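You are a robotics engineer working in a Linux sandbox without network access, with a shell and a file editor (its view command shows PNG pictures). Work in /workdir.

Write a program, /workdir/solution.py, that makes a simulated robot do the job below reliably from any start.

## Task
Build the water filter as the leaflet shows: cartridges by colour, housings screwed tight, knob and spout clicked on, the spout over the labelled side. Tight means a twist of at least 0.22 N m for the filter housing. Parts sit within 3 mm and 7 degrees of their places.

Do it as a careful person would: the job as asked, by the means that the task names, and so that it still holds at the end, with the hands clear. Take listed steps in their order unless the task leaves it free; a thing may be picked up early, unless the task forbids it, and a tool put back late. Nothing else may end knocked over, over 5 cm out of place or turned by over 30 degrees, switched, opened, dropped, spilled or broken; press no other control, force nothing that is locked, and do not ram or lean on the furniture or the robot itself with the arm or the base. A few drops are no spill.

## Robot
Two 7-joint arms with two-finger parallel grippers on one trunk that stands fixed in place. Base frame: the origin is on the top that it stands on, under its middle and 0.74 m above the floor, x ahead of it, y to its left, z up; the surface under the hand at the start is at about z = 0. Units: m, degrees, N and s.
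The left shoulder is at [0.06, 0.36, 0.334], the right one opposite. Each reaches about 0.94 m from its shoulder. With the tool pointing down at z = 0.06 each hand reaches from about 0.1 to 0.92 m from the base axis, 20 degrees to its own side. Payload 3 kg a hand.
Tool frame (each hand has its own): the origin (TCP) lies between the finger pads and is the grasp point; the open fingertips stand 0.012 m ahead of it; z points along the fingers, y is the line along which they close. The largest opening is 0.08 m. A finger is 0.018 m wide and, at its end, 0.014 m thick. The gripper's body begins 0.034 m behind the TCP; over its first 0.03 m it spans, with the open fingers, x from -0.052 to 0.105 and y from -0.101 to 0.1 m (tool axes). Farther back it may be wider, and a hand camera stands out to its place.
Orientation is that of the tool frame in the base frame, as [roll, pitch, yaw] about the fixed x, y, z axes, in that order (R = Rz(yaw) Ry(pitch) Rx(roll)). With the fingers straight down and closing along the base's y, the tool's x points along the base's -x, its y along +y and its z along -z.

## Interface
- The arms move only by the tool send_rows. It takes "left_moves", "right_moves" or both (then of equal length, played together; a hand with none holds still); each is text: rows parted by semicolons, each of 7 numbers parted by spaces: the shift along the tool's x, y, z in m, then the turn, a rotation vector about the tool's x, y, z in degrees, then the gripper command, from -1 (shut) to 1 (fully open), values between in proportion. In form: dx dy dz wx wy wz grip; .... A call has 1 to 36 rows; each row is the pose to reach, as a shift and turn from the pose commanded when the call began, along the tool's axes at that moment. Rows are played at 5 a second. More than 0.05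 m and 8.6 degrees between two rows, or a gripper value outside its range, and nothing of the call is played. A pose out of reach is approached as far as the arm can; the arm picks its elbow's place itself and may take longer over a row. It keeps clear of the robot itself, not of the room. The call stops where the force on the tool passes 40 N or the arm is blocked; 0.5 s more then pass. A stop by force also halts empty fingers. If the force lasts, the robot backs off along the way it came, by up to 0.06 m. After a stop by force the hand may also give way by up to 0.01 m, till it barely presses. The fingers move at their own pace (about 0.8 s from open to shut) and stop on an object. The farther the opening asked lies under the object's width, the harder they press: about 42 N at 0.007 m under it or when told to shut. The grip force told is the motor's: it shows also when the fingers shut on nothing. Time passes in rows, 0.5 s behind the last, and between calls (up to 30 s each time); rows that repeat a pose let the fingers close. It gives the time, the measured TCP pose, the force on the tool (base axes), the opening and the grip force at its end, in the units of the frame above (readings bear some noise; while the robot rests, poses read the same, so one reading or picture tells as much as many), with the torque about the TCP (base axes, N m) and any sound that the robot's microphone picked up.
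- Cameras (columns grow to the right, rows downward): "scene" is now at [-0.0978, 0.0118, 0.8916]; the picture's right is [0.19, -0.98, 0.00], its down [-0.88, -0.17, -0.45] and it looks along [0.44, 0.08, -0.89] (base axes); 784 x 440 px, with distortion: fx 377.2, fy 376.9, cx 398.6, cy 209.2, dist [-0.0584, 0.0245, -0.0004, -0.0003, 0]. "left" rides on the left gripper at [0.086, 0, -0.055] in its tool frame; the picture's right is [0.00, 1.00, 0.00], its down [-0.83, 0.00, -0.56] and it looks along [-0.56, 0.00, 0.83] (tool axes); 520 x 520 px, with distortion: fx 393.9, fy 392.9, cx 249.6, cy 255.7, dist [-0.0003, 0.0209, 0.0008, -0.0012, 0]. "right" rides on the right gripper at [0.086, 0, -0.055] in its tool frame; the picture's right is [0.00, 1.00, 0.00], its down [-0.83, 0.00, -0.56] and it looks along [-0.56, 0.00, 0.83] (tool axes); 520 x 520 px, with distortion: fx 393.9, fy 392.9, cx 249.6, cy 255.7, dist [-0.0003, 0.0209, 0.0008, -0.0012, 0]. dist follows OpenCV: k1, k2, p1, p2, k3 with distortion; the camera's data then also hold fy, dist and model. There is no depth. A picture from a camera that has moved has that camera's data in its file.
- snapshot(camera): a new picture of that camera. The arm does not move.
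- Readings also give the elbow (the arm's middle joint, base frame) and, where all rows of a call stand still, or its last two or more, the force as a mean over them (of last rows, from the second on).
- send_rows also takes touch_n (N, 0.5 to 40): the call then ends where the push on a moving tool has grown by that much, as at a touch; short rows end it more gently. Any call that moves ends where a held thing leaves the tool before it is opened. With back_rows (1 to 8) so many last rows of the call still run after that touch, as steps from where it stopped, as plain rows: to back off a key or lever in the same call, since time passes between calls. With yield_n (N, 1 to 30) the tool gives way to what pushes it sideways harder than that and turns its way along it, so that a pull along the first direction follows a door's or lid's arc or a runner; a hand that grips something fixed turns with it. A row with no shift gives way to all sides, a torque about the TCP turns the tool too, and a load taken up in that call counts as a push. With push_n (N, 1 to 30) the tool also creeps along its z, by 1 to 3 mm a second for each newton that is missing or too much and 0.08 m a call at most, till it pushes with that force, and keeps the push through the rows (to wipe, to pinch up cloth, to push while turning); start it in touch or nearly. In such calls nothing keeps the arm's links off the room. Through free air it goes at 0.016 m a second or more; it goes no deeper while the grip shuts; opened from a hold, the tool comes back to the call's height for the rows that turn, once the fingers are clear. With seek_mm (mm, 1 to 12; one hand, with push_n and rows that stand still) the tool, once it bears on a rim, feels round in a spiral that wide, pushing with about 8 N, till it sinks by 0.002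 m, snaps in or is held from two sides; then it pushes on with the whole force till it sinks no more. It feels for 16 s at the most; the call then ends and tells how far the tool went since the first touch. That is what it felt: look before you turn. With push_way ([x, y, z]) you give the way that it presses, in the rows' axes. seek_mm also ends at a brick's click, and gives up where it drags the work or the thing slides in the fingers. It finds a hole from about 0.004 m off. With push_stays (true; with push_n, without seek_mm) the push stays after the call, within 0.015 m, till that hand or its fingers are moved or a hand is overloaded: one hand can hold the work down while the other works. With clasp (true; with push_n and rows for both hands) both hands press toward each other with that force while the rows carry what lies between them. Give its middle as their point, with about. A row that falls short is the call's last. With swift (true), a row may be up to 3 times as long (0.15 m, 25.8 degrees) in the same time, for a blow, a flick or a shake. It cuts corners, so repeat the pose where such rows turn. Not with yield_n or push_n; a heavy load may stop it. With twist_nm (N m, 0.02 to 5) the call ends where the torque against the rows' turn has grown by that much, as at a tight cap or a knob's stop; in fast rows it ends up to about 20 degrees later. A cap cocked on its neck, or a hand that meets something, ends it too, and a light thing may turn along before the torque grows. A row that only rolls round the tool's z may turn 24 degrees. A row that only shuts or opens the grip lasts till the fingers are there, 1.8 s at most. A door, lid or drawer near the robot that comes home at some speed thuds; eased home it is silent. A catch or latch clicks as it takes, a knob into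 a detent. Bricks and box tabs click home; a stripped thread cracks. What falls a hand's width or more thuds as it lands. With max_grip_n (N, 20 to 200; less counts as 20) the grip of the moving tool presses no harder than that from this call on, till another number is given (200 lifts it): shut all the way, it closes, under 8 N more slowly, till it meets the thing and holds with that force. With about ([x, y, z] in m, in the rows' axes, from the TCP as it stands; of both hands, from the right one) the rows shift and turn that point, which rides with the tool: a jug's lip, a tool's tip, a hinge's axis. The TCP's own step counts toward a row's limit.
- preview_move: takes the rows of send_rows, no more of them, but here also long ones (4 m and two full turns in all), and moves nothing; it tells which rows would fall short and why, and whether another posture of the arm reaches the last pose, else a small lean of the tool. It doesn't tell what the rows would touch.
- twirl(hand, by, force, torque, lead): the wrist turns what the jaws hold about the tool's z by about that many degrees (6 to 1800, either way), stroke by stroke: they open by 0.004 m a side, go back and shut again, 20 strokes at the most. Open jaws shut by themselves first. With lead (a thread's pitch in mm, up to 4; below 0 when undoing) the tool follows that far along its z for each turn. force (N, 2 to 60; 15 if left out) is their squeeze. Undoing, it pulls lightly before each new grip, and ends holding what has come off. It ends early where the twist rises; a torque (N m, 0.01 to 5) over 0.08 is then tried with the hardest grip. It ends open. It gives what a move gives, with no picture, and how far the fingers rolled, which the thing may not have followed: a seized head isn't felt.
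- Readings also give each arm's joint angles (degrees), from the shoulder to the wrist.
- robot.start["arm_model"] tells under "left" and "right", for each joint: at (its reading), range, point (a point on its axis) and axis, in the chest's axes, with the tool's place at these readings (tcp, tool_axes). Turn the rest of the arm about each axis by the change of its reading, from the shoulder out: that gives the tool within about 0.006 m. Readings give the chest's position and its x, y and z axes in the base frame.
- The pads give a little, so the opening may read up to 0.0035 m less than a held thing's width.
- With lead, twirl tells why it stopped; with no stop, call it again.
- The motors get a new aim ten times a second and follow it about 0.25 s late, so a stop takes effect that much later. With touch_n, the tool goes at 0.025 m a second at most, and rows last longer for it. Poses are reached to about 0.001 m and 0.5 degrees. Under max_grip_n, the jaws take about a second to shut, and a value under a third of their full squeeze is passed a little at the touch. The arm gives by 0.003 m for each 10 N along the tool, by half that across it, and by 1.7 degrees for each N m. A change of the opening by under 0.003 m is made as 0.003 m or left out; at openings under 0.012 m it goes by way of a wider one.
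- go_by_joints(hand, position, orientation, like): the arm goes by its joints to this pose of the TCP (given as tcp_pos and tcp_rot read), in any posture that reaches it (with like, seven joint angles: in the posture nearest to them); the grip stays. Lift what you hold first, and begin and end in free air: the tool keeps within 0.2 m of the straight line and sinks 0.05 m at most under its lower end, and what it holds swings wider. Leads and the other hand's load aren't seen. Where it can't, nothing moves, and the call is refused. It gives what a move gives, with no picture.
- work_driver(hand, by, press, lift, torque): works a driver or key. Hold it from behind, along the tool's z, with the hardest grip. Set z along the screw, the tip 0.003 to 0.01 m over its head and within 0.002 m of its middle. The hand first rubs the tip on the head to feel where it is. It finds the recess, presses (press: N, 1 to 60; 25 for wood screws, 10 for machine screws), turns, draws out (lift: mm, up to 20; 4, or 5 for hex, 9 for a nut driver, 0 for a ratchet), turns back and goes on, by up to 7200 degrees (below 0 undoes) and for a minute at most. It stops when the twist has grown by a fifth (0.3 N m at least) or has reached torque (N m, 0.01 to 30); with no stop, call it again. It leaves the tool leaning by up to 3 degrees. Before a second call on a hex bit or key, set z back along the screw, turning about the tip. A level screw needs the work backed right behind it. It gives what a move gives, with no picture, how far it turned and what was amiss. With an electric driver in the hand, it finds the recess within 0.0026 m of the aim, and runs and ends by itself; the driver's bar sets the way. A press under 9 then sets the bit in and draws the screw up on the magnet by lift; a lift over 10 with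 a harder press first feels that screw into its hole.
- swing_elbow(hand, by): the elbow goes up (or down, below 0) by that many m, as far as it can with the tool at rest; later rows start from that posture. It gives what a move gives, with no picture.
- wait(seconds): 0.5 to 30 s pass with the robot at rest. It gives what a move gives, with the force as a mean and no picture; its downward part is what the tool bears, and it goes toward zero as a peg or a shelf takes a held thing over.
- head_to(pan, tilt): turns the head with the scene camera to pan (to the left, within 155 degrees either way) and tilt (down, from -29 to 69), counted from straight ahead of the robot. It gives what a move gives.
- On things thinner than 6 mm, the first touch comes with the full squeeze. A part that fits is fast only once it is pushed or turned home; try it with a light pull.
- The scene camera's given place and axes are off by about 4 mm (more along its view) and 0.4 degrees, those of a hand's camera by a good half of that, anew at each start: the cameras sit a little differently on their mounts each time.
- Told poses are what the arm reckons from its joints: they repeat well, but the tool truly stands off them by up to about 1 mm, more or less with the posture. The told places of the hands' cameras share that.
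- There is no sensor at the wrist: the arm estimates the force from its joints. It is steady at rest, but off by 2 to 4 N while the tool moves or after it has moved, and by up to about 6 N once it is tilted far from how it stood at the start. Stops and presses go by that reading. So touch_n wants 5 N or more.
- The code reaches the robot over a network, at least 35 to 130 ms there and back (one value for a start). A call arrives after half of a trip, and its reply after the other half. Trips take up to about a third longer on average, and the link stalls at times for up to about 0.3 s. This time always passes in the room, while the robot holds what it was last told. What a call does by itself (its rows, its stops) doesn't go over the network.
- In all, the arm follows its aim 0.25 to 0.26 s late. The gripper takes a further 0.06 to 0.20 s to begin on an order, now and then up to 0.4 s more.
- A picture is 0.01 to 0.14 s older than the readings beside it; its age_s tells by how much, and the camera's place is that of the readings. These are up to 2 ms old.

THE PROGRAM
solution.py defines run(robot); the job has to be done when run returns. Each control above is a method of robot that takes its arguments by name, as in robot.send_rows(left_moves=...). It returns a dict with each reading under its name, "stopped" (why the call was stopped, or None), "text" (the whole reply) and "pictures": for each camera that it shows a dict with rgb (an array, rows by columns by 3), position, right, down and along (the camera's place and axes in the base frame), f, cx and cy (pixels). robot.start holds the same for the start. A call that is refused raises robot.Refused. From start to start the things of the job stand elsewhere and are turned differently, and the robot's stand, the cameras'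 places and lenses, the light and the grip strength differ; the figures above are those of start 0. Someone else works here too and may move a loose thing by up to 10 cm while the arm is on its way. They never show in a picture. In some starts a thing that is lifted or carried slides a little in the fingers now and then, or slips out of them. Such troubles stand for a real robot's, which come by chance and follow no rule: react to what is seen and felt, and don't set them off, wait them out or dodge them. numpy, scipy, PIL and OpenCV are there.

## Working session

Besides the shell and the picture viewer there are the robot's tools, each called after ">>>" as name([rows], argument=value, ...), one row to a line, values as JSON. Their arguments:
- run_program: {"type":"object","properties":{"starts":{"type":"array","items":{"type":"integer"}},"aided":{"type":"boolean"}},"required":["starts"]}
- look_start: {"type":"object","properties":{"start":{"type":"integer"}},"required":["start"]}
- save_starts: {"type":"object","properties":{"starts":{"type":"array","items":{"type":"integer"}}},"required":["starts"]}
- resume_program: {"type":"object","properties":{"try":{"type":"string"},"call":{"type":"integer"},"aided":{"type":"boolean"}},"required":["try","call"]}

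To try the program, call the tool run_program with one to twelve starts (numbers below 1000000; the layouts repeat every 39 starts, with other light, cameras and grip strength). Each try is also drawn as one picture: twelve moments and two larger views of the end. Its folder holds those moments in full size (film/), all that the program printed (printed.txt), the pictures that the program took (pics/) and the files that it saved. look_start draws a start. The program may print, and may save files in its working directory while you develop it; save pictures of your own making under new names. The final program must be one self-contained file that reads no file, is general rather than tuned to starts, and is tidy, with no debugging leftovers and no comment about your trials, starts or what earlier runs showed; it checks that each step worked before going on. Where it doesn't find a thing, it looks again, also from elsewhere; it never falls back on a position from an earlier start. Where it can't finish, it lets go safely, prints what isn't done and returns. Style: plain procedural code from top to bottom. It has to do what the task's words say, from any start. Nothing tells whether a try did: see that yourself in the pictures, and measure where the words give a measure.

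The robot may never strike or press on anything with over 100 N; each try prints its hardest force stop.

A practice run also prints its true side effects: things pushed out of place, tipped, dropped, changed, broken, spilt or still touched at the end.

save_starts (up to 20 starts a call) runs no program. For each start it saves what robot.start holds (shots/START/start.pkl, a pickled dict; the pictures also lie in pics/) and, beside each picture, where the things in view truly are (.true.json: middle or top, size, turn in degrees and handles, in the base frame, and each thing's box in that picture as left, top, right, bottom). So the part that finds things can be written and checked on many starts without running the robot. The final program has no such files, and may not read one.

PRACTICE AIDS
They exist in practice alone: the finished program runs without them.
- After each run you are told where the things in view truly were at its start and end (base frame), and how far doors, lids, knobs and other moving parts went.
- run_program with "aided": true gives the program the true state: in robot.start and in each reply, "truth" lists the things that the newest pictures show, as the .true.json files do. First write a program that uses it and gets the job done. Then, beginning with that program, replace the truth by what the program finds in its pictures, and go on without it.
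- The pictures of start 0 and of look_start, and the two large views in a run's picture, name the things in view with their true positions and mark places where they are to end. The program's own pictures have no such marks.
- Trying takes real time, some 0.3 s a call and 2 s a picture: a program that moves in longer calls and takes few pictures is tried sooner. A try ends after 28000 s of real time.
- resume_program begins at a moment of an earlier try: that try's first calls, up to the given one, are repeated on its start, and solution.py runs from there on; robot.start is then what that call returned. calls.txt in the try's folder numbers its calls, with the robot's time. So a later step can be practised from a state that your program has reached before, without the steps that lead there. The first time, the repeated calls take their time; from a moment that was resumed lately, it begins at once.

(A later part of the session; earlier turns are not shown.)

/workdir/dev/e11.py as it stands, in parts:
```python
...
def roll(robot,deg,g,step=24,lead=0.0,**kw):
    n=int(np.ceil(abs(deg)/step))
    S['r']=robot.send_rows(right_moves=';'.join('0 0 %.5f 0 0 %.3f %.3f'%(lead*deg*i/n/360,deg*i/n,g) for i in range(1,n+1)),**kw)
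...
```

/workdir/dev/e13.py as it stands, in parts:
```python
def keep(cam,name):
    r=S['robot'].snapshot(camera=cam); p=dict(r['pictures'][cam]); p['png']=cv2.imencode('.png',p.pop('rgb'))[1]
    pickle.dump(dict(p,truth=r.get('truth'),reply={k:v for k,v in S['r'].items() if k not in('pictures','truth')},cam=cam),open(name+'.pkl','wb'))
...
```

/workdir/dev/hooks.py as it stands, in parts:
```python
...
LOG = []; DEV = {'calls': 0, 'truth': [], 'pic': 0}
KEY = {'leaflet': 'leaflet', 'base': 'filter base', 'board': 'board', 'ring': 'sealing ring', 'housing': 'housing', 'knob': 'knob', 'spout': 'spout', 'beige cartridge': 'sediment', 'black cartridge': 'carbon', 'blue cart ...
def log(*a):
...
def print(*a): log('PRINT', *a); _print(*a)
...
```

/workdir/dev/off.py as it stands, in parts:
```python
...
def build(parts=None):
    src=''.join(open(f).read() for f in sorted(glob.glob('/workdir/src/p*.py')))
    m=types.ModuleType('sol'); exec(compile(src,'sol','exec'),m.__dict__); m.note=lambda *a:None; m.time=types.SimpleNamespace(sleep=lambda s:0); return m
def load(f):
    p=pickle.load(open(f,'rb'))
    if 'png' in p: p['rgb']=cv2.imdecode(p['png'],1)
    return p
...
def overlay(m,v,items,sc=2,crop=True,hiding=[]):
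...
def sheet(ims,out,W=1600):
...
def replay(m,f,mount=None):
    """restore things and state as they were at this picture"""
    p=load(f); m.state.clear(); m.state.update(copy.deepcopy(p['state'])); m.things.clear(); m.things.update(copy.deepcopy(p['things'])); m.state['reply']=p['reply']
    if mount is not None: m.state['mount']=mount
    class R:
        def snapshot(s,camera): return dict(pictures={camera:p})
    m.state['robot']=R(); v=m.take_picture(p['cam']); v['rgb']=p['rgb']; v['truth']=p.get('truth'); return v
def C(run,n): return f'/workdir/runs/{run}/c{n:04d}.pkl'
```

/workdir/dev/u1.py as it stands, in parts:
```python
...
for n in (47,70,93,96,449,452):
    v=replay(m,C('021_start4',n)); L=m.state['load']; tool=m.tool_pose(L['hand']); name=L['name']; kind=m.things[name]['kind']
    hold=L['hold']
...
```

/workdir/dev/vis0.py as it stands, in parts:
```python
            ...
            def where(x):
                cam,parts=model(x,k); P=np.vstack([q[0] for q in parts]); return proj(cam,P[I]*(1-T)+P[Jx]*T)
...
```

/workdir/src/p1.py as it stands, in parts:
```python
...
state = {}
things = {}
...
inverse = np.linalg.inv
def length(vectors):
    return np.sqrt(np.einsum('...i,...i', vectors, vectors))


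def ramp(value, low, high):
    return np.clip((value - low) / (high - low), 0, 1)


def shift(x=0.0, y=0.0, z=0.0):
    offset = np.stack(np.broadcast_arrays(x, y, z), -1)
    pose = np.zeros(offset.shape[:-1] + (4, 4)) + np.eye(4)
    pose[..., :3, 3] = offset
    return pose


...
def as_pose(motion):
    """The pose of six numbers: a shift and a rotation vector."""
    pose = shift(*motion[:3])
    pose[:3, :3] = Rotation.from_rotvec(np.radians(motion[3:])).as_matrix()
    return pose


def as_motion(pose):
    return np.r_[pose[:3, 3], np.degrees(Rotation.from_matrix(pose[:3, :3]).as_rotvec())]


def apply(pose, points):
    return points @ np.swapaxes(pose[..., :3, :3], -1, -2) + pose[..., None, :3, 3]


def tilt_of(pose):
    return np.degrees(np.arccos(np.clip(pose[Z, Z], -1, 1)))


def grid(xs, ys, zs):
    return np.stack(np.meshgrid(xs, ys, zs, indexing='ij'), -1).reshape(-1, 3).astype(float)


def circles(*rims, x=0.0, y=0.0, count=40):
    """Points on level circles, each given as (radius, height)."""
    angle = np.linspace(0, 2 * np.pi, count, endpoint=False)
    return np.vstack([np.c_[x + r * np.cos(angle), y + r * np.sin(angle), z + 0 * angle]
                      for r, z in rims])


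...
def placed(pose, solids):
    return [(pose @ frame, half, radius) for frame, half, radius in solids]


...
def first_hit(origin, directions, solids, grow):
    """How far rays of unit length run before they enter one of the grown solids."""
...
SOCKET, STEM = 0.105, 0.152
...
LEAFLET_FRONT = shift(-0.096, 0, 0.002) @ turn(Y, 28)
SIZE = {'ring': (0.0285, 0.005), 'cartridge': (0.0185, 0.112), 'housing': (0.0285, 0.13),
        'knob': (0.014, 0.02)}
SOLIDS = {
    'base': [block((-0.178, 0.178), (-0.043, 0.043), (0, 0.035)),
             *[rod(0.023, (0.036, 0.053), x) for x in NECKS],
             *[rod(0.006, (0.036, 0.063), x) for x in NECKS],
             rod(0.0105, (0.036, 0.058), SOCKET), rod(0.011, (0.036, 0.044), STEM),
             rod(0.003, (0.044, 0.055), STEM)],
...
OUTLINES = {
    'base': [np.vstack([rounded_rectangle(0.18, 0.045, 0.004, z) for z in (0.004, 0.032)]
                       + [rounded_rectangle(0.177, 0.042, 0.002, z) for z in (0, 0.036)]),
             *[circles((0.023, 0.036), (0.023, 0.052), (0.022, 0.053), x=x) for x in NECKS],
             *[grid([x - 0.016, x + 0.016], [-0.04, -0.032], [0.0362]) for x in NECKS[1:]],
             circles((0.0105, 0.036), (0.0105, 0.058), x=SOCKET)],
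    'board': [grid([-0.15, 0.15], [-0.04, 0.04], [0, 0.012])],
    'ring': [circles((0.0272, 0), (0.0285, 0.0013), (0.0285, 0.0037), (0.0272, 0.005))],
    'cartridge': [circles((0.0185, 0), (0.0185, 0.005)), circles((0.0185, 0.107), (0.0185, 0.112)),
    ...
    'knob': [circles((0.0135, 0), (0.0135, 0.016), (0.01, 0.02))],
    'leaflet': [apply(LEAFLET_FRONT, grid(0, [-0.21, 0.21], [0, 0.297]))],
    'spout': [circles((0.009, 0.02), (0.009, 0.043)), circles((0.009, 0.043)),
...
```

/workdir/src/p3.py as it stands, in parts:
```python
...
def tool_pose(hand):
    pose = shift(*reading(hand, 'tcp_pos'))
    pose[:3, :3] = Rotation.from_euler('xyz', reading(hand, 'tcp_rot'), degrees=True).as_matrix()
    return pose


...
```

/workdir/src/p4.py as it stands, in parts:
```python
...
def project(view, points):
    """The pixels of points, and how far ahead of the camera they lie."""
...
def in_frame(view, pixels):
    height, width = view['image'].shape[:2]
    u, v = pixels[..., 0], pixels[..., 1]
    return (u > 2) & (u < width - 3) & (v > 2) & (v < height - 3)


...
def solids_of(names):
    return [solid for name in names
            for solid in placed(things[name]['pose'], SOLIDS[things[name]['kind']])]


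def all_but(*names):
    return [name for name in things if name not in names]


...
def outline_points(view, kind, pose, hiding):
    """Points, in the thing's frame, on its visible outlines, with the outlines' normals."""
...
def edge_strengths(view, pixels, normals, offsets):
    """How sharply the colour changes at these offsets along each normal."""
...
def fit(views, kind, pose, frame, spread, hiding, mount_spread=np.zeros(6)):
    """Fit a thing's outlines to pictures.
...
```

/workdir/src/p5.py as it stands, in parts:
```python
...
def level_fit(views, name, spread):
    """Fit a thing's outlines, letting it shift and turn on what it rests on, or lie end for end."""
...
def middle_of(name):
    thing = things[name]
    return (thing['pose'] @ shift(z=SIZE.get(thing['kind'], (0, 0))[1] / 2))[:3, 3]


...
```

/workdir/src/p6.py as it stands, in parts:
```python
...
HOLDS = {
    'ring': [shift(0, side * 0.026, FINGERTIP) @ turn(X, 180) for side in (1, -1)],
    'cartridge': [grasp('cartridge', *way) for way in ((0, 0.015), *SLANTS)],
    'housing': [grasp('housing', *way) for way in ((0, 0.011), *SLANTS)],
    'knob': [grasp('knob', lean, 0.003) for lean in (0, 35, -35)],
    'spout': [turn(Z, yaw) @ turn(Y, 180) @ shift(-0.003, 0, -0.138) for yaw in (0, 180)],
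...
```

View /workdir/view/a.png

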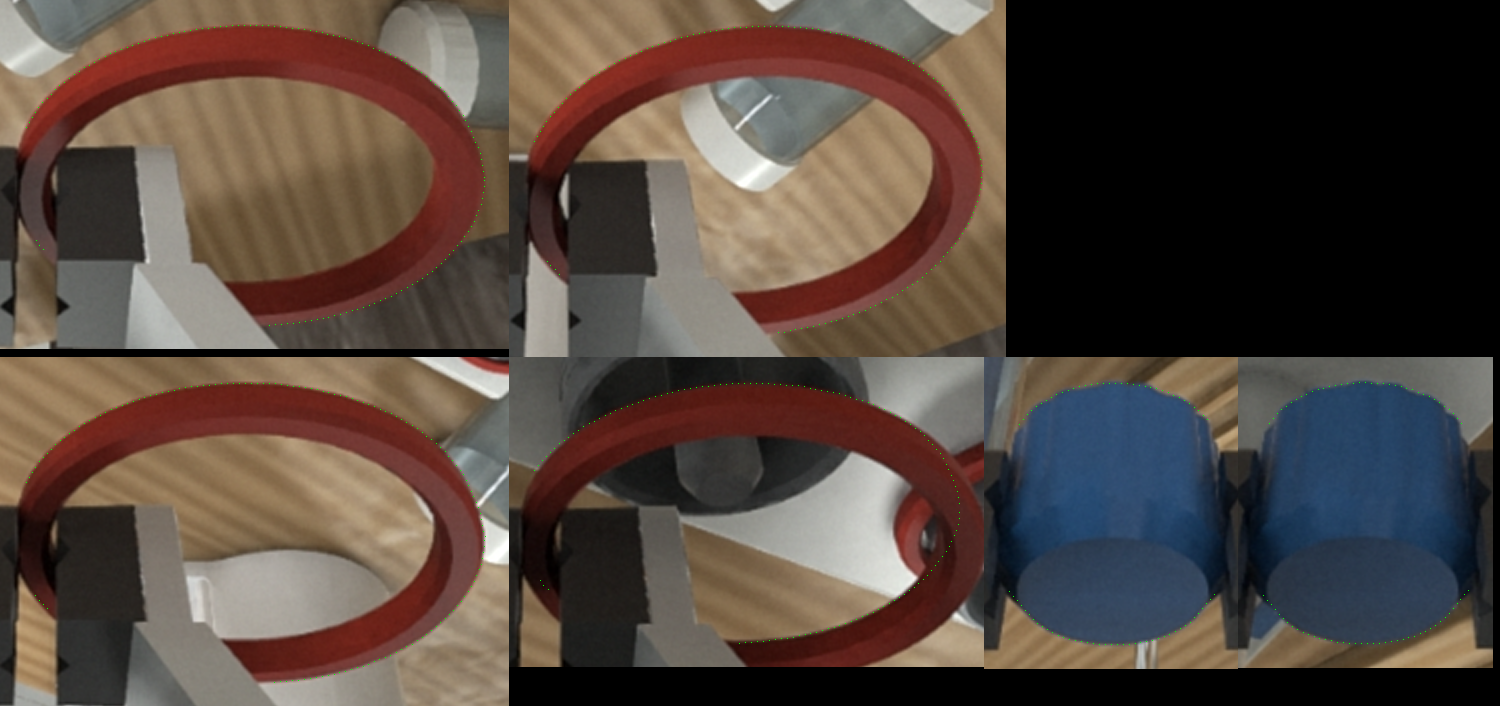

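```bash
cd /workdir; cat > dev/u2.py <<'E'
import sys; sys.path.insert(0,'dev')
from off import *
m=build()
# joint fit of base + mount on every picture that shows the base
for run in ('021_start0','021_start4'):
  for hand in ('left','right'):
    V=[];cal=None
    for f in sorted(glob.glob(f'runs/{run}/c*.pkl')):
        p=load(f)
        if p['cam']!=hand or 'base' not in p['things']: continue
        cal=p['state']['mount'].get(hand,cal)
        v=replay(m,f,{}); v['robot']=v['robot']+m.solids_of(m.all_but('base'))
        P,N=m.outline_points(v,'base',m.things['base']['pose'],[])
        if len(P)>150: V.append(v); base=m.things['base']['pose']; t=[t for t in v['truth'] if t['name']=='filter base'] or t
    for sp in ([0.002,0.002,0.004,.25,.25,.25],):
      for W in (V[:4],V):
        T,mount,share=m.fit(W,'base',base,base,[.004,.004,0,0,0,1],[],sp)
        print(run,hand,len(W),'%.2f'%share,m.as_motion(mount)*[1e3,1e3,1e3,1,1,1],'base err',(T[:2,3]-t[0]['centre'][:2])*1000,np.degrees(np.arctan2(T[1,0],T[0,0])))
    print('   used',m.as_motion(cal)*[1e3,1e3,1e3,1,1,1])
E
OMP_NUM_THREADS=1 python3 dev/u2.py
cat > dev/u3.py <<'E'
import sys; sys.path.insert(0,'dev')
from off import *
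m=build(); ims=[]
for run,n in (('021_start0',128),('021_start0',177),('021_start0',223),('021_start4',449)):
    v=replay(m,C(run,n)); L=m.state['load']; tool=m.tool_pose(L['hand']); name=L['name']; kind=m.things[name]['kind']
    pose=tool@min(m.HOLDS[kind],key=lambda h:abs(h-L['hold']).sum())
    c=(pose@m.shift(z=m.SIZE[kind][1]/2))[:3,3]; t=min(v['truth'],key=lambda t:np.linalg.norm(c-t['centre'])); print(t,c)
    pose=m.shift(*(t['centre']-c))@pose
    ims.append(overlay(m,v,[(kind,pose)],sc=3))
sheet(ims,'view/a.png',1900)
E
OMP_NUM_THREADS=1 python3 dev/u3.py
```

```text
021_start0 left 4 0.74 [-1.1604  0.0501 -2.1982  0.1098  0.1035  0.0805] base err [0.3725 0.6031] -89.5114110788285
021_start0 left 18 0.76 [-0.5218 -0.0941 -2.0895  0.0469 -0.0106  0.1096] base err [0.1333 0.7851] -89.55161032769152
   used [-1.1674  0.0294 -2.1918  0.1074  0.1044  0.0858]
021_start0 right 4 0.79 [ 0.0329  0.4853  4.9903  0.2761 -0.0271  0.1498] base err [ 0.355  -0.1092] -90.04823579848312
021_start0 right 21 0.73 [-1.0548  0.6429  4.6577  0.2741  0.206  -0.2735] base err [0.1081 0.2146] -89.53338405507068
   used [ 0.0208  0.4978  4.9829  0.2781 -0.0248  0.1402]
021_start4 left 4 0.78 [ 2.4177 -0.2695  1.1005  0.0281  0.1178  0.1374] base err [-0.9467  0.3194] 94.89402013676603
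021_start4 left 30 0.70 [ 1.8945 -0.5991  0.8147 -0.0352  0.2241 -0.1181] base err [-0.9338  0.2523] 95.17644180378706
   used [ 2.4096 -0.2583  1.1024  0.0299  0.119   0.132 ]
021_start4 right 4 0.76 [-1.4069 -2.3257  6.1841  0.1202  0.2048 -0.0991] base err [-0.0404  0.4749] 95.15279126179044
021_start4 right 27 0.78 [-1.2917 -2.928   6.182   0.026   0.194   0.0414] base err [0.0366 0.4033] 95.03985059188116
   used [-1.4113 -2.2865  6.1597  0.1257  0.2059 -0.1105]
{'name': 'sediment cartridge', 'centre': [0.233, 0.225, 0.127], 'size': [0.037, 0.037, 0.112], 'yaw': 25.0, 'tilt': 0, 'foot_top_z': [0.071, 0.183]} [0.2329 0.2262 0.1272]
{'name': 'mineral cartridge', 'centre': [0.236, 0.054, 0.128], 'size': [0.037, 0.037, 0.112], 'yaw': -142.0, 'tilt': 1, 'foot_top_z': [0.072, 0.185]} [0.2367 0.0536 0.1288]
{'name': 'filter housing', 'centre': [0.234, 0.225, 0.141], 'size': [0.057, 0.057, 0.13], 'yaw': -11.0, 'tilt': 0, 'foot_top_z': [0.076, 0.206]} [0.2338 0.2248 0.1402]
{'name': 'valve knob', 'centre': [0.284, 0.054, 0.225], 'size': [0.028, 0.028, 0.02], 'yaw': -96.0, 'tilt': 0, 'foot_top_z': [0.215, 0.235]} [0.2828 0.0546 0.2251]
```

View /workdir/view/a.png

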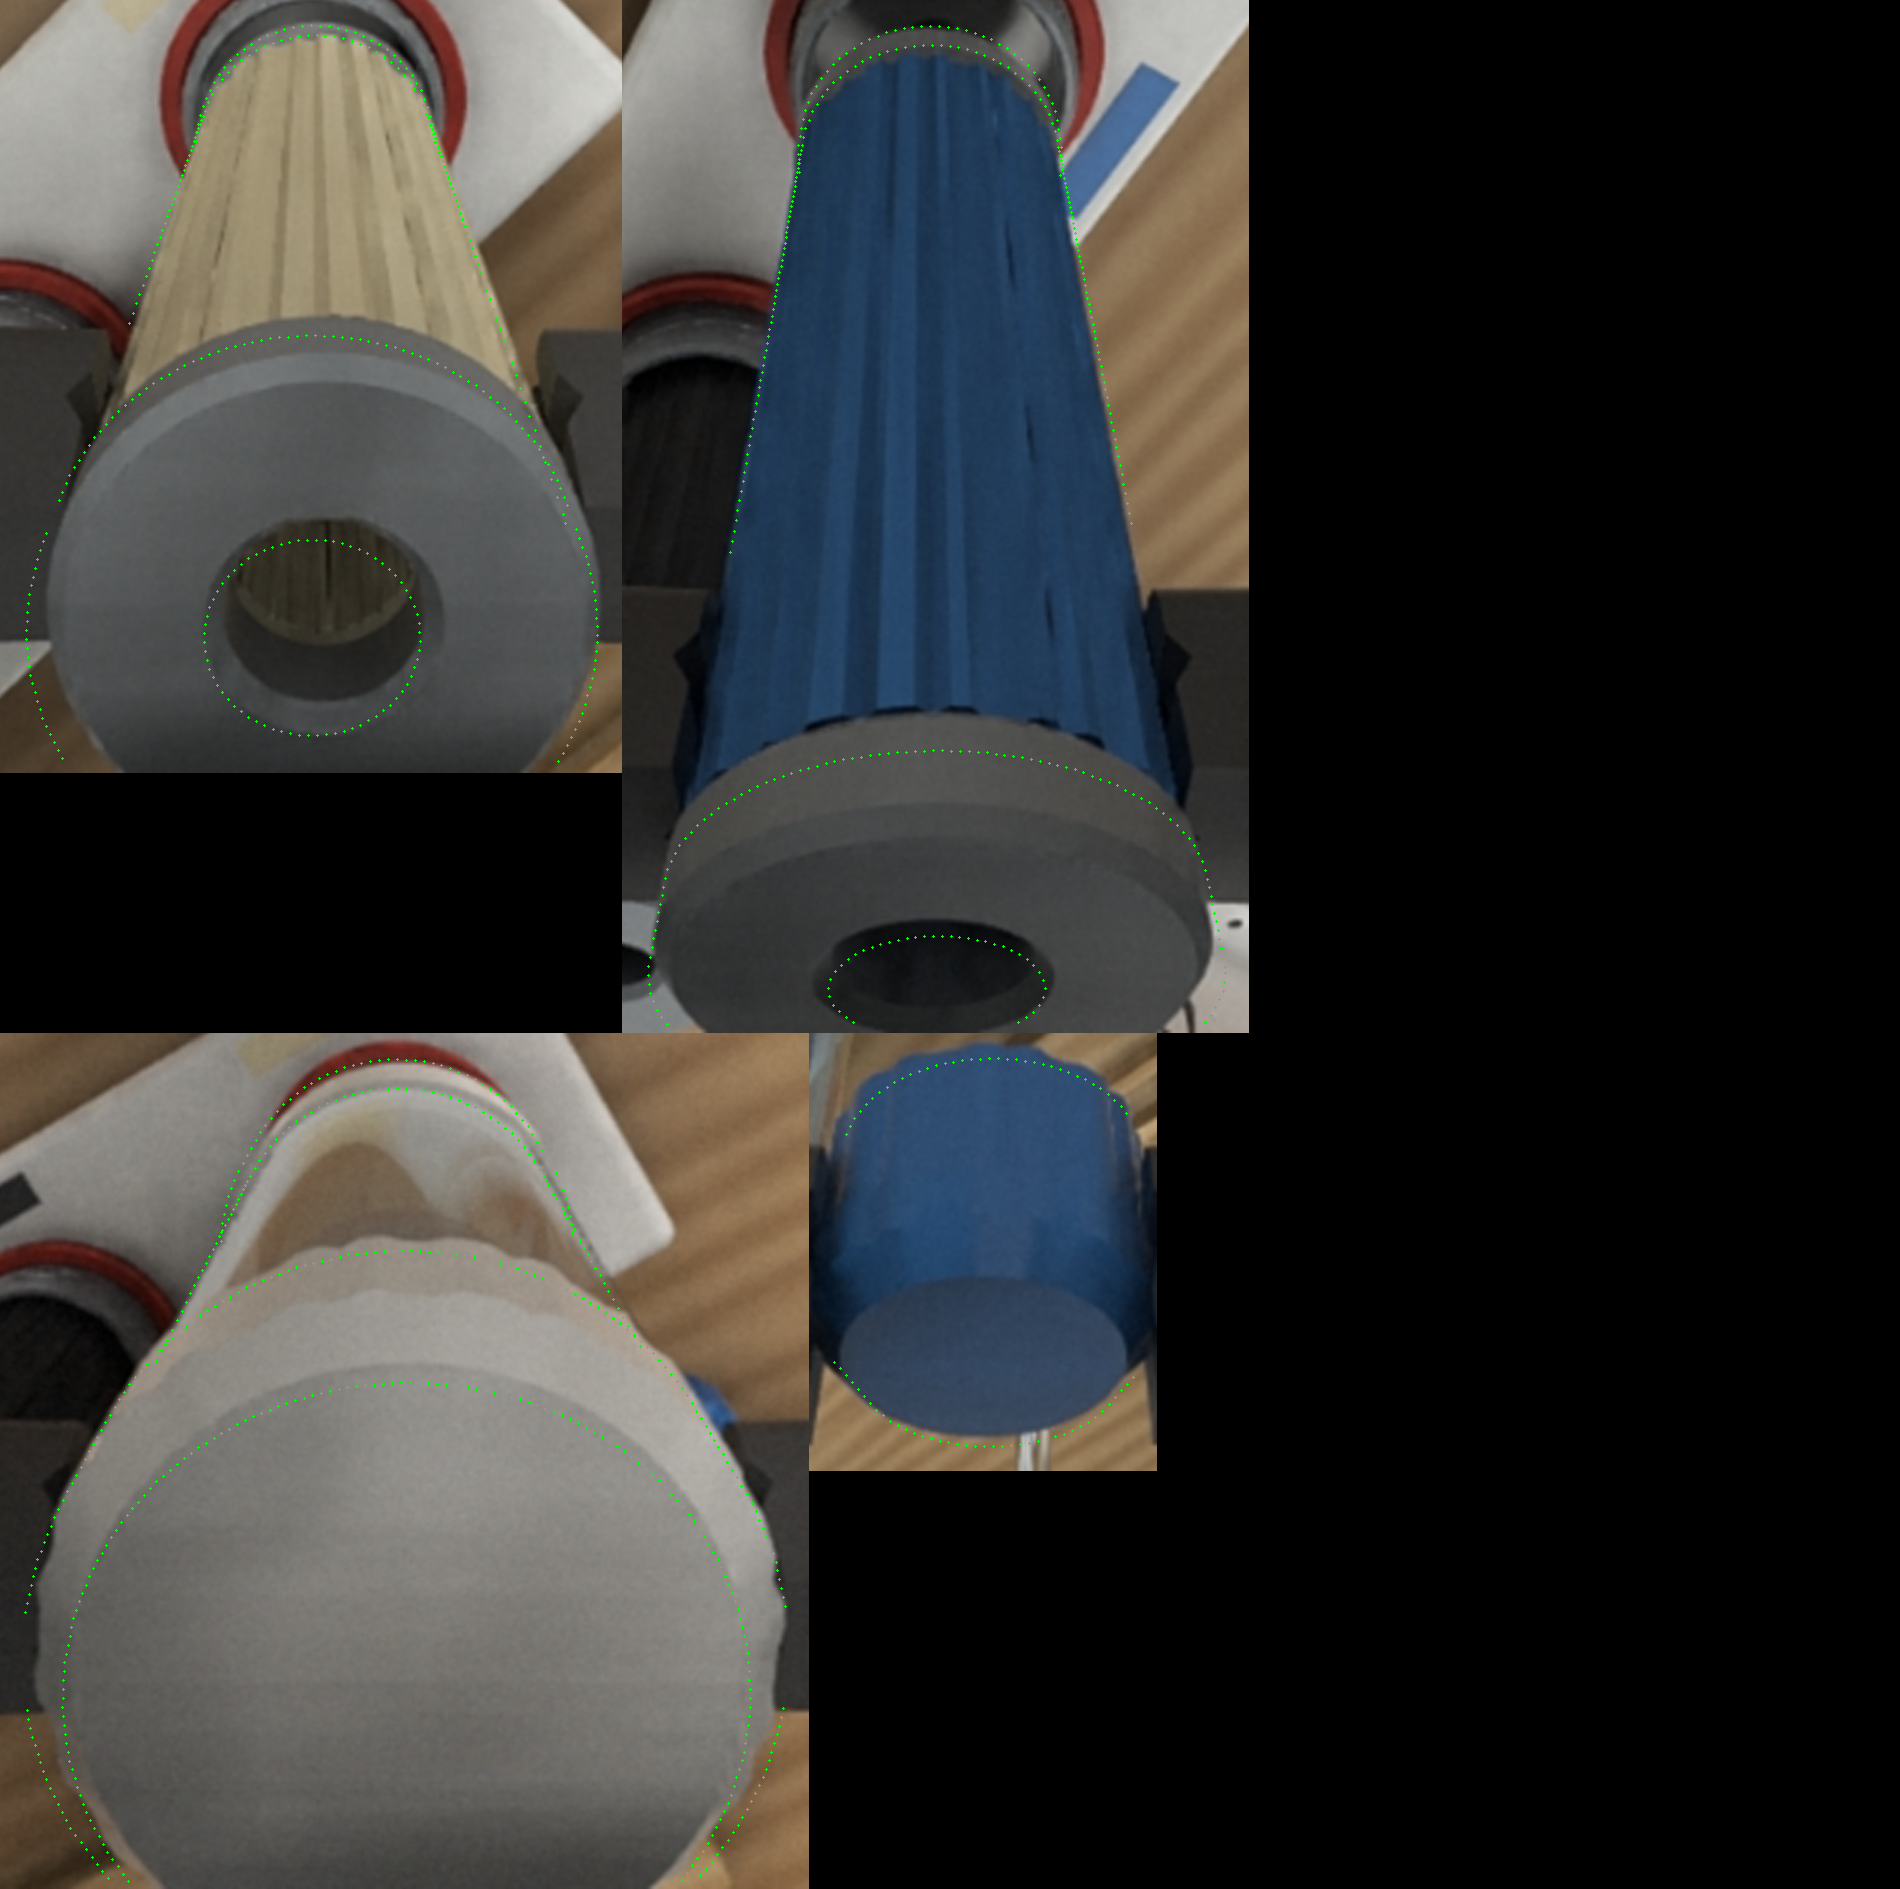

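```bash
cd /workdir; cat > dev/u4.py <<'E'
import sys; sys.path.insert(0,'dev')
from off import *
m=build(); c=m.circles
H=.112
SH={'cartridge':(dict(R=.0185,L=.007,c=.0015,r0=.017,r=.018,h=.008),
   lambda R,L,c,r0,r,h:[m.circles((r0,0),(R,c),(R,L)),m.circles((r0,H),(R,H-c),(R,H-L)),m.circles((r,L),(r,H-L)),m.circles((h,0)),m.circles((h,H)),m.circles((r0,0)),m.circles((r0,H))]),
 'housing':(dict(R1=.0285,L1=.02,r=.0265,R2=.028,z1=.112,z2=.125,r3=.0245),
   lambda R1,L1,r,R2,z1,z2,r3:[c((R1,0),(R1,L1)),c((r,L1),(r,z1)),c((R2,z1),(R2,z2),(r3,.13)),c((r3,.13))]),
 'knob':(dict(R=.0135,z0=0.,z1=.016,r=.0105),lambda R,z0,z1,r:[c((R,z0),(R,z1),(r,.02)),c((r,.02))]),
 'ring':(dict(r=.0272,R=.0285,z=.0013),lambda r,R,z:[c((r,0),(R,z),(R,.005-z),(r,.005))])}
kind=sys.argv[1]; P0,fn=SH[kind]; names=list(P0); par=np.array(list(P0.values()))
obs=[]
for f in sorted(sum([glob.glob(f'runs/{r}/c*.pkl') for r in sys.argv[2:]],[])):
    p=load(f)
    if p['cam'] not in p['state']['mount'] or not p['truth']: continue
    v=None
    for name,t in p['things'].items():
        if t['kind']!=kind or t['on']=='base': continue
        v=v or replay(m,f); mid=m.middle_of(name); tr=min(v['truth'],key=lambda t:np.linalg.norm(mid-t['centre']))
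        if np.linalg.norm(mid-tr['centre'])>.006 or np.linalg.norm(mid-v['pose'][:3,3])>.33: continue
        held=bool(m.state['load'] and m.state['load']['name']==name)
        e=tr['centre']-mid
        if not held: e[2]=0
        T=m.shift(*e)@t['pose']; hid=m.solids_of(m.all_but(name))
        m.OUTLINES[kind]=fn(*par)
        sp=np.array([.0007,.0007,.0005,2,2,0] if held else [.0007,.0007,.0002,0,0,1])
        if kind=='ring' and held: sp[3:5]=5
        T2,_,sh=m.fit([v],kind,T,m.shift(*(mid+e)),sp,hid)
        if sh>.35: obs.append([dict(v,maps=None),T,m.shift(*(mid+e)),sp,hid,m.as_motion(m.shift(*-(mid+e))@T2@m.inverse(T)@m.shift(*(mid+e))),held])
print(len(obs),sum(o[-1] for o in obs))
def pts(v,T,parts,idx): return m.project(v,m.apply(T,np.vstack([parts[k][a]*(1-s)+parts[k][b]*s for k,a,b,s in idx])))
for it,span in enumerate((5,4,3,3,2,2,2)):
    A=np.eye(len(par))*1e4; b=np.zeros(len(par)); keep=[]; tot=[]
    for o in obs:
        v,T0,F,sp,hid,x,_=o; pose=lambda x:F@m.as_pose(x)@m.inverse(F)@T0; T=pose(x); parts=fn(*par); idx=[];N=[]
        for k,part in enumerate(parts):
            px=m.project(v,m.apply(T,part)); co=cv2.convexHull(px.astype(np.float32),returnPoints=False).ravel(); en=np.roll(co,-1); sd=px[en]-px[co]; run=np.r_[0,np.cumsum(m.length(sd))]; at=np.arange(1.5,run[-1],3); s=np.searchsorted(run,at,'right')-1
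            idx.append((k,co[s],en[s],((at-run[s])/m.length(sd[s]))[:,None])); N.append(sd[s,::-1]*[1,-1]/m.length(sd[s])[:,None])
        N=np.vstack(N); W=m.apply(T,np.vstack([parts[k][a]*(1-s)+parts[k][b]*s for k,a,b,s in idx])); O=v['pose'][:3,3]; far=m.length(W-O); R=(W-O)/far[:,None]; U=m.project(v,W)
        ok=m.in_frame(v,U)&(m.first_hit(O,R,m.placed(T,m.SOLIDS[kind]),-.0006)>far-.003)&(m.first_hit(O,R,hid+v['robot'],.0015)>far-.003)
        if ok.sum()<10: keep.append(None); continue
        off=np.arange(-span,span+.1,.5); S=m.edge_strengths(v,U[ok],N[ok],off); mi,be,af=S[:,1:-1],S[:,:-2],S[:,2:]; pk=mi*(mi>=af)*(mi>be)*np.exp(-(off[1:-1]/span)**2); at=np.arange(len(pk)),pk.argmax(1)
        miss=off[1:-1][at[1]]+(.25*(af[at]-be[at])/np.maximum(2*mi[at]-be[at]-af[at],1e-6)).clip(-.5,.5); w=m.ramp(pk.max(1),2,7)/(1+(miss/(span/3))**2)**2*.1
        free=np.where(sp>0)[0]
        Jp=np.column_stack([((pts(v,pose(x+np.eye(6)[i]*sp[i]*.01),parts,idx)-U)*N).sum(1)[ok]*100 for i in free])
        Js=np.column_stack([((pts(v,T,fn(*(par+np.eye(len(par))[i]*1e-5)),idx)-U)*N).sum(1)[ok]*1e5 for i in range(len(par))])
        Hpp=Jp.T@(Jp*w[:,None])+np.eye(len(free)); Hps=Jp.T@(Js*w[:,None]); gp=Jp.T@(w*miss)-x[free]/sp[free]
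        A+=Js.T@(Js*w[:,None])-Hps.T@np.linalg.solve(Hpp,Hps); b+=Js.T@(w*miss)-Hps.T@np.linalg.solve(Hpp,gp); keep.append((Hpp,Hps,gp,free)); tot.append(np.mean(m.ramp(pk.max(1),2,7)*np.exp(-miss**2)))
    d=np.linalg.solve(A,b); par=par+d
    for o,k in zip(obs,keep):
        if k: o[5][k[3]]+=np.linalg.solve(k[0],k[2]-k[1]@d)*o[3][k[3]]
    if it in(0,3,6): print(dict(zip(names,(par*1000).round(2).tolist())),round(np.mean(tot),3))
print('held offsets',np.mean([o[5] for o in obs if o[-1]],0)*1000)
E
export OMP_NUM_THREADS=1; (python3 dev/u4.py cartridge 021_start0 021_start4; python3 dev/u4.py knob 021_start0 021_start4) > /tmp/a & (python3 dev/u4.py housing 021_start0 021_start4; python3 dev/u4.py ring 021_start0 021_start4) > /tmp/b; wait; cat /tmp/a /tmp/b
```

```text
48 19
{'R': 18.34, 'L': 7.03, 'c': 1.55, 'r0': 17.06, 'r': 17.85, 'h': 7.85} 0.606
{'R': 18.33, 'L': 7.02, 'c': 1.59, 'r0': 17.09, 'r': 17.82, 'h': 7.84} 0.665
{'R': 18.33, 'L': 6.97, 'c': 1.58, 'r0': 17.07, 'r': 17.82, 'h': 7.85} 0.668
held offsets [  0.0016   0.2145  -0.3034 -17.7108   3.4409  -0.    ]
22 4
{'R': 13.73, 'z0': 0.13, 'z1': 15.93, 'r': 10.84} 0.619
{'R': 13.85, 'z0': 0.2, 'z1': 15.81, 'r': 11.01} 0.601
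{'R': 13.91, 'z0': 0.15, 'z1': 15.53, 'r': 11.03} 0.531
held offsets [  -0.5329    0.4424   -0.6053 -890.0814 -569.1831   -0.    ]
51 17
{'R1': 28.29, 'L1': 20.01, 'r': 26.48, 'R2': 27.79, 'z1': 112.18, 'z2': 125.25, 'r3': 24.16} 0.551
{'R1': 28.29, 'L1': 19.96, 'r': 26.6, 'R2': 27.66, 'z1': 112.29, 'z2': 125.67, 'r3': 23.79} 0.613
{'R1': 28.33, 'L1': 19.92, 'r': 26.64, 'R2': 27.65, 'z1': 112.26, 'z2': 125.76, 'r3': 23.71} 0.617
held offsets [  -0.2067    0.3008   -0.2515 -146.0268  -83.6161   -0.    ]
38 17
{'r': 27.02, 'R': 28.19, 'z': 1.1} 0.857
{'r': 26.91, 'R': 28.16, 'z': 1.06} 0.857
{'r': 26.76, 'R': 28.17, 'z': 1.08} 0.825
held offsets [   -0.2842     0.311     -0.2199 -1242.1658  -907.4597    -0.    ]
```

```bash
cd /workdir; python3 - <<'E'
p=open('src/p1.py').read()
a=p.index("    'ring': [circles((0.0272"); b=p.index("    'leaflet': [apply(LEAFLET_FRONT")
p=p[:a]+'''    'ring': [circles((0.027, 0), (0.0282, 0.0011), (0.0282, 0.0039), (0.027, 0.005))],
    'cartridge': [circles((0.017, 0), (0.0184, 0.0015), (0.0184, 0.007)),
                  circles((0.0184, 0.105), (0.0184, 0.1105), (0.017, 0.112)),
                  circles((0.0178, 0.007), (0.0178, 0.105)),
                  *[circles((radius, z)) for radius in (0.0079, 0.017) for z in (0, 0.112)]],
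    'housing': [circles((0.0283, 0), (0.0283, 0.02)), circles((0.0266, 0.02), (0.0266, 0.1122)),
                circles((0.0277, 0.1122), (0.0277, 0.1257), (0.0238, 0.13)), circles((0.0238, 0.13))],
    'knob': [circles((0.0137, 0), (0.0137, 0.016), (0.0109, 0.02)), circles((0.0109, 0.02))],
'''+p[b:]
p=p.replace("circles((0.0105, 0.036), (0.0105, 0.058), x=SOCKET)],","circles((0.0105, 0.036), (0.0105, 0.058), x=SOCKET),\n             circles((0.011, 0.036), (0.011, 0.044), x=STEM), circles((0.003, 0.044), (0.003, 0.055), x=STEM)],")
open('src/p1.py','w').write(p)
E
grep -h -i -A1 "push\|touch" runs/012_start0/printed.txt runs/013_start0/printed.txt runs/013_start39/printed.txt runs/018_start2/printed.txt| cut -c1-170 | head -40
cat > dev/u3.py <<'E'
import sys; sys.path.insert(0,'dev')
from off import *
m=build(); ims=[]
for run,n in (('021_start4',449),('021_start4',453),('021_start4',452)):
    try: v=replay(m,C(run,n))
    except FileNotFoundError: continue
    L=m.state['load']; tool=m.tool_pose(L['hand']); name=L['name']; kind=m.things[name]['kind']
    pose,_,share=m.fit([v],kind,tool@m.HOLDS[kind][0],tool,[0.002,0.0005,0.002,.5,3,0.5],m.solids_of(m.all_but(name)))
    c=(pose@m.shift(z=m.SIZE[kind][1]/2))[:3,3]; t=min(v['truth'],key=lambda t:np.linalg.norm(c-t['centre'])); print(share,(c-t['centre'])*1000,m.tilt_of(pose),t['tilt'])
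    B,sh=m.level_fit([v],'base',.003); print(sh,B[:3,3])
    ims.append(overlay(m,v,[(kind,pose),('base',B)],sc=2,crop=False,hiding=m.solids_of(m.all_but('base',name)))[100:,150:950])
sheet(ims,'view/a.png',1600)
E
OMP_NUM_THREADS=1 python3 dev/u3.py
```

```text
push r 110.5 [0.2345, 0.2246, 0.1069] [-179.7, -0.1, -150.2] F [-0.1, -0.6, 1.0] M [0.03, 0.04, 0.27] gap 0.0 32.8 
   T c0_4 sediment cartridge [0.229, 0.328, 0.056] yaw 25.0 tilt 0 [0.0, 0.112] [0.037, 0.037, 0.112]
--
push l 138.4 [0.2353, 0.139, 0.1328] [-179.9, 0.0, 159.8] F [-3.0, 2.1, 14.3] M [-0.13, 0.1, 0.06] gap 0.0357 41.6 
   T c1_4 carbon cartridge [0.235, 0.139, 0.093] yaw -82.0 tilt 0 [0.037, 0.149] [0.037, 0.037, 0.112]
--
push l 164.2 [0.2368, 0.0541, 0.1343] [-179.5, -0.4, 160.0] F [-3.1, 0.3, 12.4] M [-0.15, 0.37, 0.11] gap 0.0357 41.6 
   T c2_4 mineral cartridge [0.236, 0.054, 0.093] yaw -173.0 tilt 1 [0.037, 0.15] [0.037, 0.037, 0.112]
--
touch r 57.3 [0.2348, 0.1391, 0.15] [179.9, 0.1, -120.1] F [0.8, -0.1, 1.3] M [0.18, 0.07, 0.19] gap 0.0 32.3
   T h6 filter housing [0.206, -0.163, 0.028] yaw -161.0 tilt 90 [-0.005, 0.062] [0.057, 0.057, 0.13]
push r 58.8 [0.2347, 0.1395, 0.137] [179.9, 0.1, -120.0] F [0.9, 0.8, 1.6] M [-0.11, -0.01, 0.02] gap 0.0 32.4
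twirl r 60.9 [0.2347, 0.1395, 0.1372] [179.9, 0.1, -120.0] F [0.9, 0.8, 1.6] M [-0.1, -0.02, 0.03] gap 0.0 32.6
--
touch l 20.1 [0.2356, -0.0618, 0.0683] [-179.7, 0.0, 90.0] F [-1.1, -0.9, 1.2] M [0.17, -0.23, 0.07] gap 0.0 26.0
     ["stopped in row 6 (left hand): the force on the tool changed by as much as was asked; the commanded pose now lies on the row's line, as far along as the tool got"]
--
push l 22.0 [0.2356, -0.0618, 0.0683] [-179.7, 0.0, 90.0] F [-2.5, 2.6, 11.5] M [0.21, -0.2, 0.08] gap 0.0 25.7
push l 23.7 [0.2356, -0.0618, 0.0682] [-179.7, 0.1, 90.0] F [-3.7, 5.8, 19.7] M [0.22, -0.16, 0.09] gap 0.0 26.3
push l 25.5 [0.2357, -0.0618, 0.0682] [-179.8, 0.1, 90.0] F [-5.0, 8.6, 27.5] M [0.23, -0.13, 0.08] gap 0.0 26.1
   T k3 valve knob [0.333, 0.248, 0.01] yaw 173.0 tilt 0 [0.0, 0.02] [0.028, 0.028, 0.02]
--
touch r 49.4 [0.2354, -0.0157, 0.1944] [-179.7, 0.2, -179.5] F [-0.4, 0.5, 1.1] M [0.07, 0.08, -0.23] gap 0.0093 43.0
     ["stopped in row 6 (right hand): the force on the tool changed by as much as was asked; the commanded pose now lies on the row's line, as far along as the tool got"]
--
     ['the right tool went since the first touch: [0.0048, -0.0015, -0.0007]']
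   T s5 filter spout [0.209, -0.021, 0.141] yaw -83.0 tilt 1 [0.059, 0.222] [0.018, 0.085, 0.163]
push r 68.3 [0.2411, -0.0154, 0.194] [179.4, 0.0, -179.5] F [-2.2, 0.7, 27.1] M [0.01, 0.43, -0.17] gap 0.0093 42.9
pull r 69.8 [0.2404, -0.0159, 0.1937] [-180.0, 0.3, -179.9] F [1.1, 1.9, 8.9] M [0.32, 0.09, -0.18] gap 0.0093 43.3
--
touch r 67.0 [0.2841, -0.1725, 0.1785] [180.0, 0.0, 177.9] F [-1.2, -1.1, 3.6] M [0.22, -0.15, -0.12] gap 0.0093 37.3
     ["stopped in row 11 (right hand): the force on the tool changed by as much as was asked; the commanded pose now lies on the row's line, as far along as the tool got"
--
push r 68.9 [0.2847, -0.1721, 0.1783] [-180.0, -0.1, 177.8] F [-2.0, -2.0, 9.2] M [0.11, -0.11, -0.14] gap 0.0093 38.1
push r 70.7 [0.2843, -0.1727, 0.1771] [179.9, 0.1, 177.7] F [-6.6, -5.8, 19.9] M [0.14, -0.17, -0.18] gap 0.0093 38.1
     ['heard: snap']
push r 72.4 [0.2844, -0.1727, 0.177] [179.8, 0.2, 177.7] F [-8.8, -8.2, 29.1] M [0.12, -0.14, -0.16] gap 0.0093 38.0
   T s5 filter spout [0.314, -0.175, 0.124] yaw 87.0 tilt 0 [0.042, 0.205] [0.018, 0.085, 0.163]
0.861809460494377 [-0.9898  0.4545 -0.7238] 0.28218902429137954 0
0.8459210582334488 [ 0.2956 -0.0965  0.    ]
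0.859623630726053 [-0.581   0.9318 -0.5451] 2.4314105905990266 2
0.7238093085243769 [ 0.2957 -0.0971  0.    ]
```

View /workdir/view/a.png

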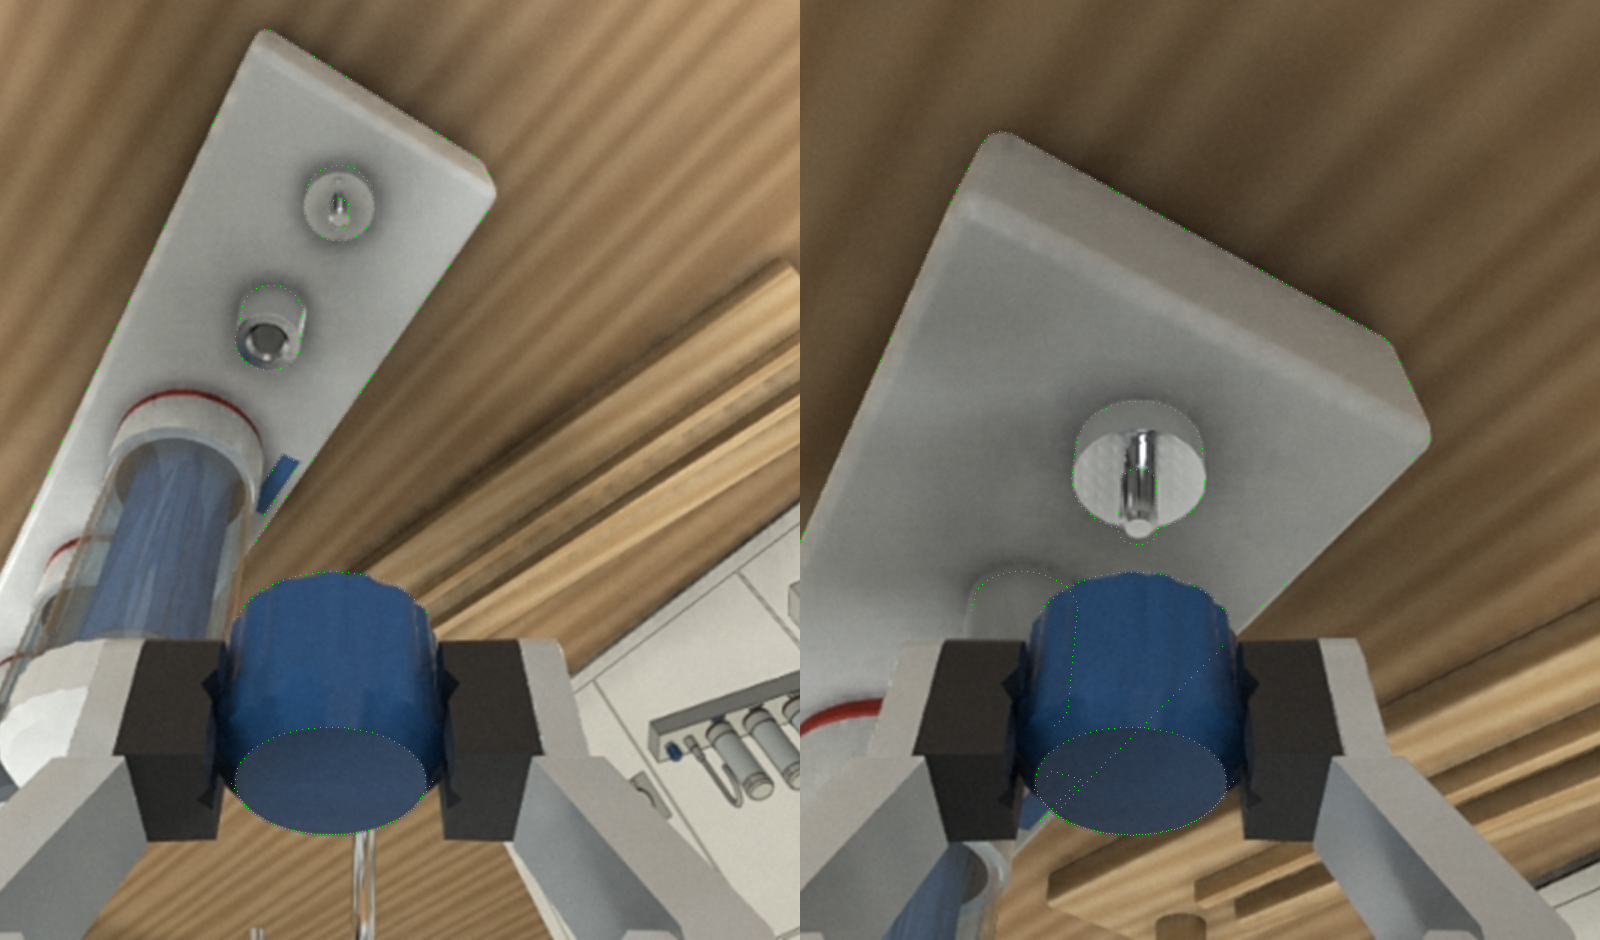

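```bash
cd /workdir; sed -n 198,210p runs/021_start0/calls.txt | cut -c1-260; ls runs/021_start0/film runs/021_start0/pics | head -30; python3 - <<'E'
import sys; sys.path.insert(0,'dev')
from off import *
m=build()
for run,ns in (('021_start0',(200,208)),('021_start4',(211,212,213,219,220))):
  for n in ns:
    try: v=replay(m,C(run,n))
    except FileNotFoundError: continue
    print(n,m.tool_pose(v['camera'])[:3].round(3).tolist(),[ (t['centre'],t['tilt']) for t in v['truth'] if 'hous' in t['name']])
E
```

```text
198 340.1 s go_by_joints
199 343.6 s go_by_joints
200 343.9 s snapshot
201 344.9 s send_rows
202 348.1 s send_rows
203 349.9 s send_rows
204 350.9 s send_rows
205 353.7 s send_rows
206 354.8 s send_rows
207 357.1 s go_by_joints
208 357.4 s snapshot
209 358.6 s send_rows
210 358.9 s snapshot
runs/021_start0/film:
00_0s.png
01_38s.png
02_63s.png
03_79s.png
04_116s.png
05_146s.png
06_183s.png
07_228s.png
08_283s.png
09_335s.png
10_419s.png
11_469s.png

runs/021_start0/pics:
000_left.json
000_left.png
000_right.json
000_right.png
000_scene.json
000_scene.png
007_left.json
007_left.png
008_right.json
008_right.png
009_scene.json
009_scene.png
013_left.json
013_left.png
016_left.json
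200 [[0.0, -0.707, 0.707, 0.5], [0.0, -0.707, -0.707, 0.451], [1.0, 0.0, 0.0, 0.295]] [([0.501, 0.449, 0.278], 0), ([0.224, -0.274, 0.028], 90), ([0.386, -0.236, 0.028], 90)]
208 [[0.233, -0.967, 0.107, 0.499], [-0.875, -0.256, -0.41, 0.45], [0.424, 0.002, -0.906, 0.333]] [([0.512, 0.461, 0.065], 0), ([0.224, -0.274, 0.028], 90), ([0.386, -0.236, 0.028], 90)]
211 [[-0.0, 0.002, 1.0, 0.5], [0.0, -1.0, 0.002, -0.46], [1.0, 0.0, 0.0, 0.295]] [([0.274, -0.319, 0.028], 90), ([0.5, -0.46, 0.28], 0), ([0.517, -0.296, 0.028], 90)]
219 [[-0.706, -0.708, -0.0, 0.5], [-0.708, 0.706, 0.0, -0.46], [0.0, 0.0, -1.0, 0.334]] [([0.274, -0.319, 0.028], 90), ([0.504, -0.449, 0.065], 0), ([0.517, -0.296, 0.028], 90)]
```

```bash
cd /workdir; python3 - <<'E'
p=open('dev/u4.py').read()
p=p.replace("kind=sys.argv[1];","""rr=m.rounded_rectangle
SH['base']=(dict(hx=.18,hy=.045,top=.036,ins=.003,z0=.004,z1=.032,rn=.023,zn=.053,rs=.0105,zs=.058,rc=.011,zc=.044,zt=.055,x0=-.135,x1=-.05,x2=.035,xs=.105,xt=.152,ly=.036,lz=.036),
  lambda hx,hy,top,ins,z0,z1,rn,zn,rs,zs,rc,zc,zt,x0,x1,x2,xs,xt,ly,lz:[np.vstack([rr(hx,hy,.004,z) for z in(z0,z1)]+[rr(hx-ins,hy-ins,.002,z) for z in(0,top)]),
   *[c((rn,top),(rn,zn-.001),(rn-.001,zn),x=x) for x in(x0,x1,x2)],*[m.grid([x-.016,x+.016],[-ly-.004,-ly+.004],[lz+.0002]) for x in(x1,x2)],
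   c((rs,top),(rs,zs),x=xs),c((rc,top),(rc,zc),x=xt),c((.003,zc),(.003,zt-.001),(.002,zt),x=xt)])
kind=sys.argv[1];""")
p=p.replace("if t['kind']!=kind or t['on']=='base': continue","if t['kind']!=kind or t['on']=='base': continue\n        key=f.split('/')[1]+p['cam']")
p=p.replace("v=v or replay(m,f); mid=m.middle_of(name);","v=v or replay(m,f); mid=m.middle_of(name)+[0,0,.032*(kind=='base')];").replace(">.33: continue",">(.5 if kind=='base' else .33): continue")
p=p.replace("obs.append([dict(v,maps=None),","obs.append([dict(v,maps=None,key=key),")
p=p.replace("def pts(","keys=sorted({o[0]['key'] for o in obs}); ns=len(par); par=np.r_[par,np.zeros(6*len(keys))]; _fn=fn; fn=lambda *a:_fn(*a[:ns]); MS=np.array([1,1,1,100,100,100.])\ndef pts(")
p=p.replace("v,T0,F,sp,hid,x,_=o;","v,T0,F,sp,hid,x,_=o; k0=ns+6*keys.index(v['key']); v0=v; mv=lambda par:dict(v0,pose=v0['pose']@m.as_pose(par[k0:k0+6]*MS)); v=mv(par);")
p=p.replace("((pts(v,T,fn(*(par+np.eye(len(par))[i]*1e-5)),idx)-U)*N).sum(1)[ok]*1e5 for i","((pts(mv(par+np.eye(len(par))[i]*1e-5),T,fn(*(par+np.eye(len(par))[i]*1e-5)),idx)-U)*N).sum(1)[ok]*1e5 if i<ns or k0<=i<k0+6 else np.zeros(ok.sum()) for i")
p=p.replace("A=np.eye(len(par))*1e4;","A=np.eye(len(par))*1e5;")
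p+="for i,k in enumerate(keys): print(k,par[ns+6*i:ns+6*i+6]*[1e3,1e3,1e3,100,100,100])\n"
open('dev/u5.py','w').write(p)
E
OMP_NUM_THREADS=1 python3 dev/u5.py base 021_start0 021_start4; grep -h -B3 -A3 "snap" runs/01[0-7]*/printed.txt | cut -c1-150 | head -20
```

```text
push l 27.8 [0.283, -0.127, 0.0635] [179.9, 0.1, 87.8] F [3.1, -2.7, 8.6] M [0.2, 0.04, 0.12] gap 0.0269 38.0
push l 29.6 [0.283, -0.1276, 0.0627] [179.8, 0.3, 87.8] F [1.3, 0.1, 21.3] M [0.19, 0.08, 0.07] gap 0.0269 38.2
push l 31.3 [0.2832, -0.1278, 0.0595] [179.8, 0.4, 87.7] F [0.7, 2.5, 26.2] M [0.13, 0.1, -0.07] gap 0.0269 37.5
     ['heard: snap']
   T k3 valve knob [0.283, -0.126, 0.055] yaw 10.0 tilt 0 [0.045, 0.065] [0.028, 0.028, 0.02]
pull l 32.8 [0.2832, -0.1278, 0.0594] [-179.9, -0.4, 88.1] F [3.1, -3.6, 9.5] M [0.01, 0.08, -0.02] gap 0.0268 38.1
   T k4 valve knob [0.283, -0.126, 0.055] yaw 10.0 tilt 0 [0.045, 0.065] [0.028, 0.028, 0.02]bash:  4349 Killed                     OMP_NUM_THREADS=1 python3 dev/u5.py base 021_start0 021_start4
```

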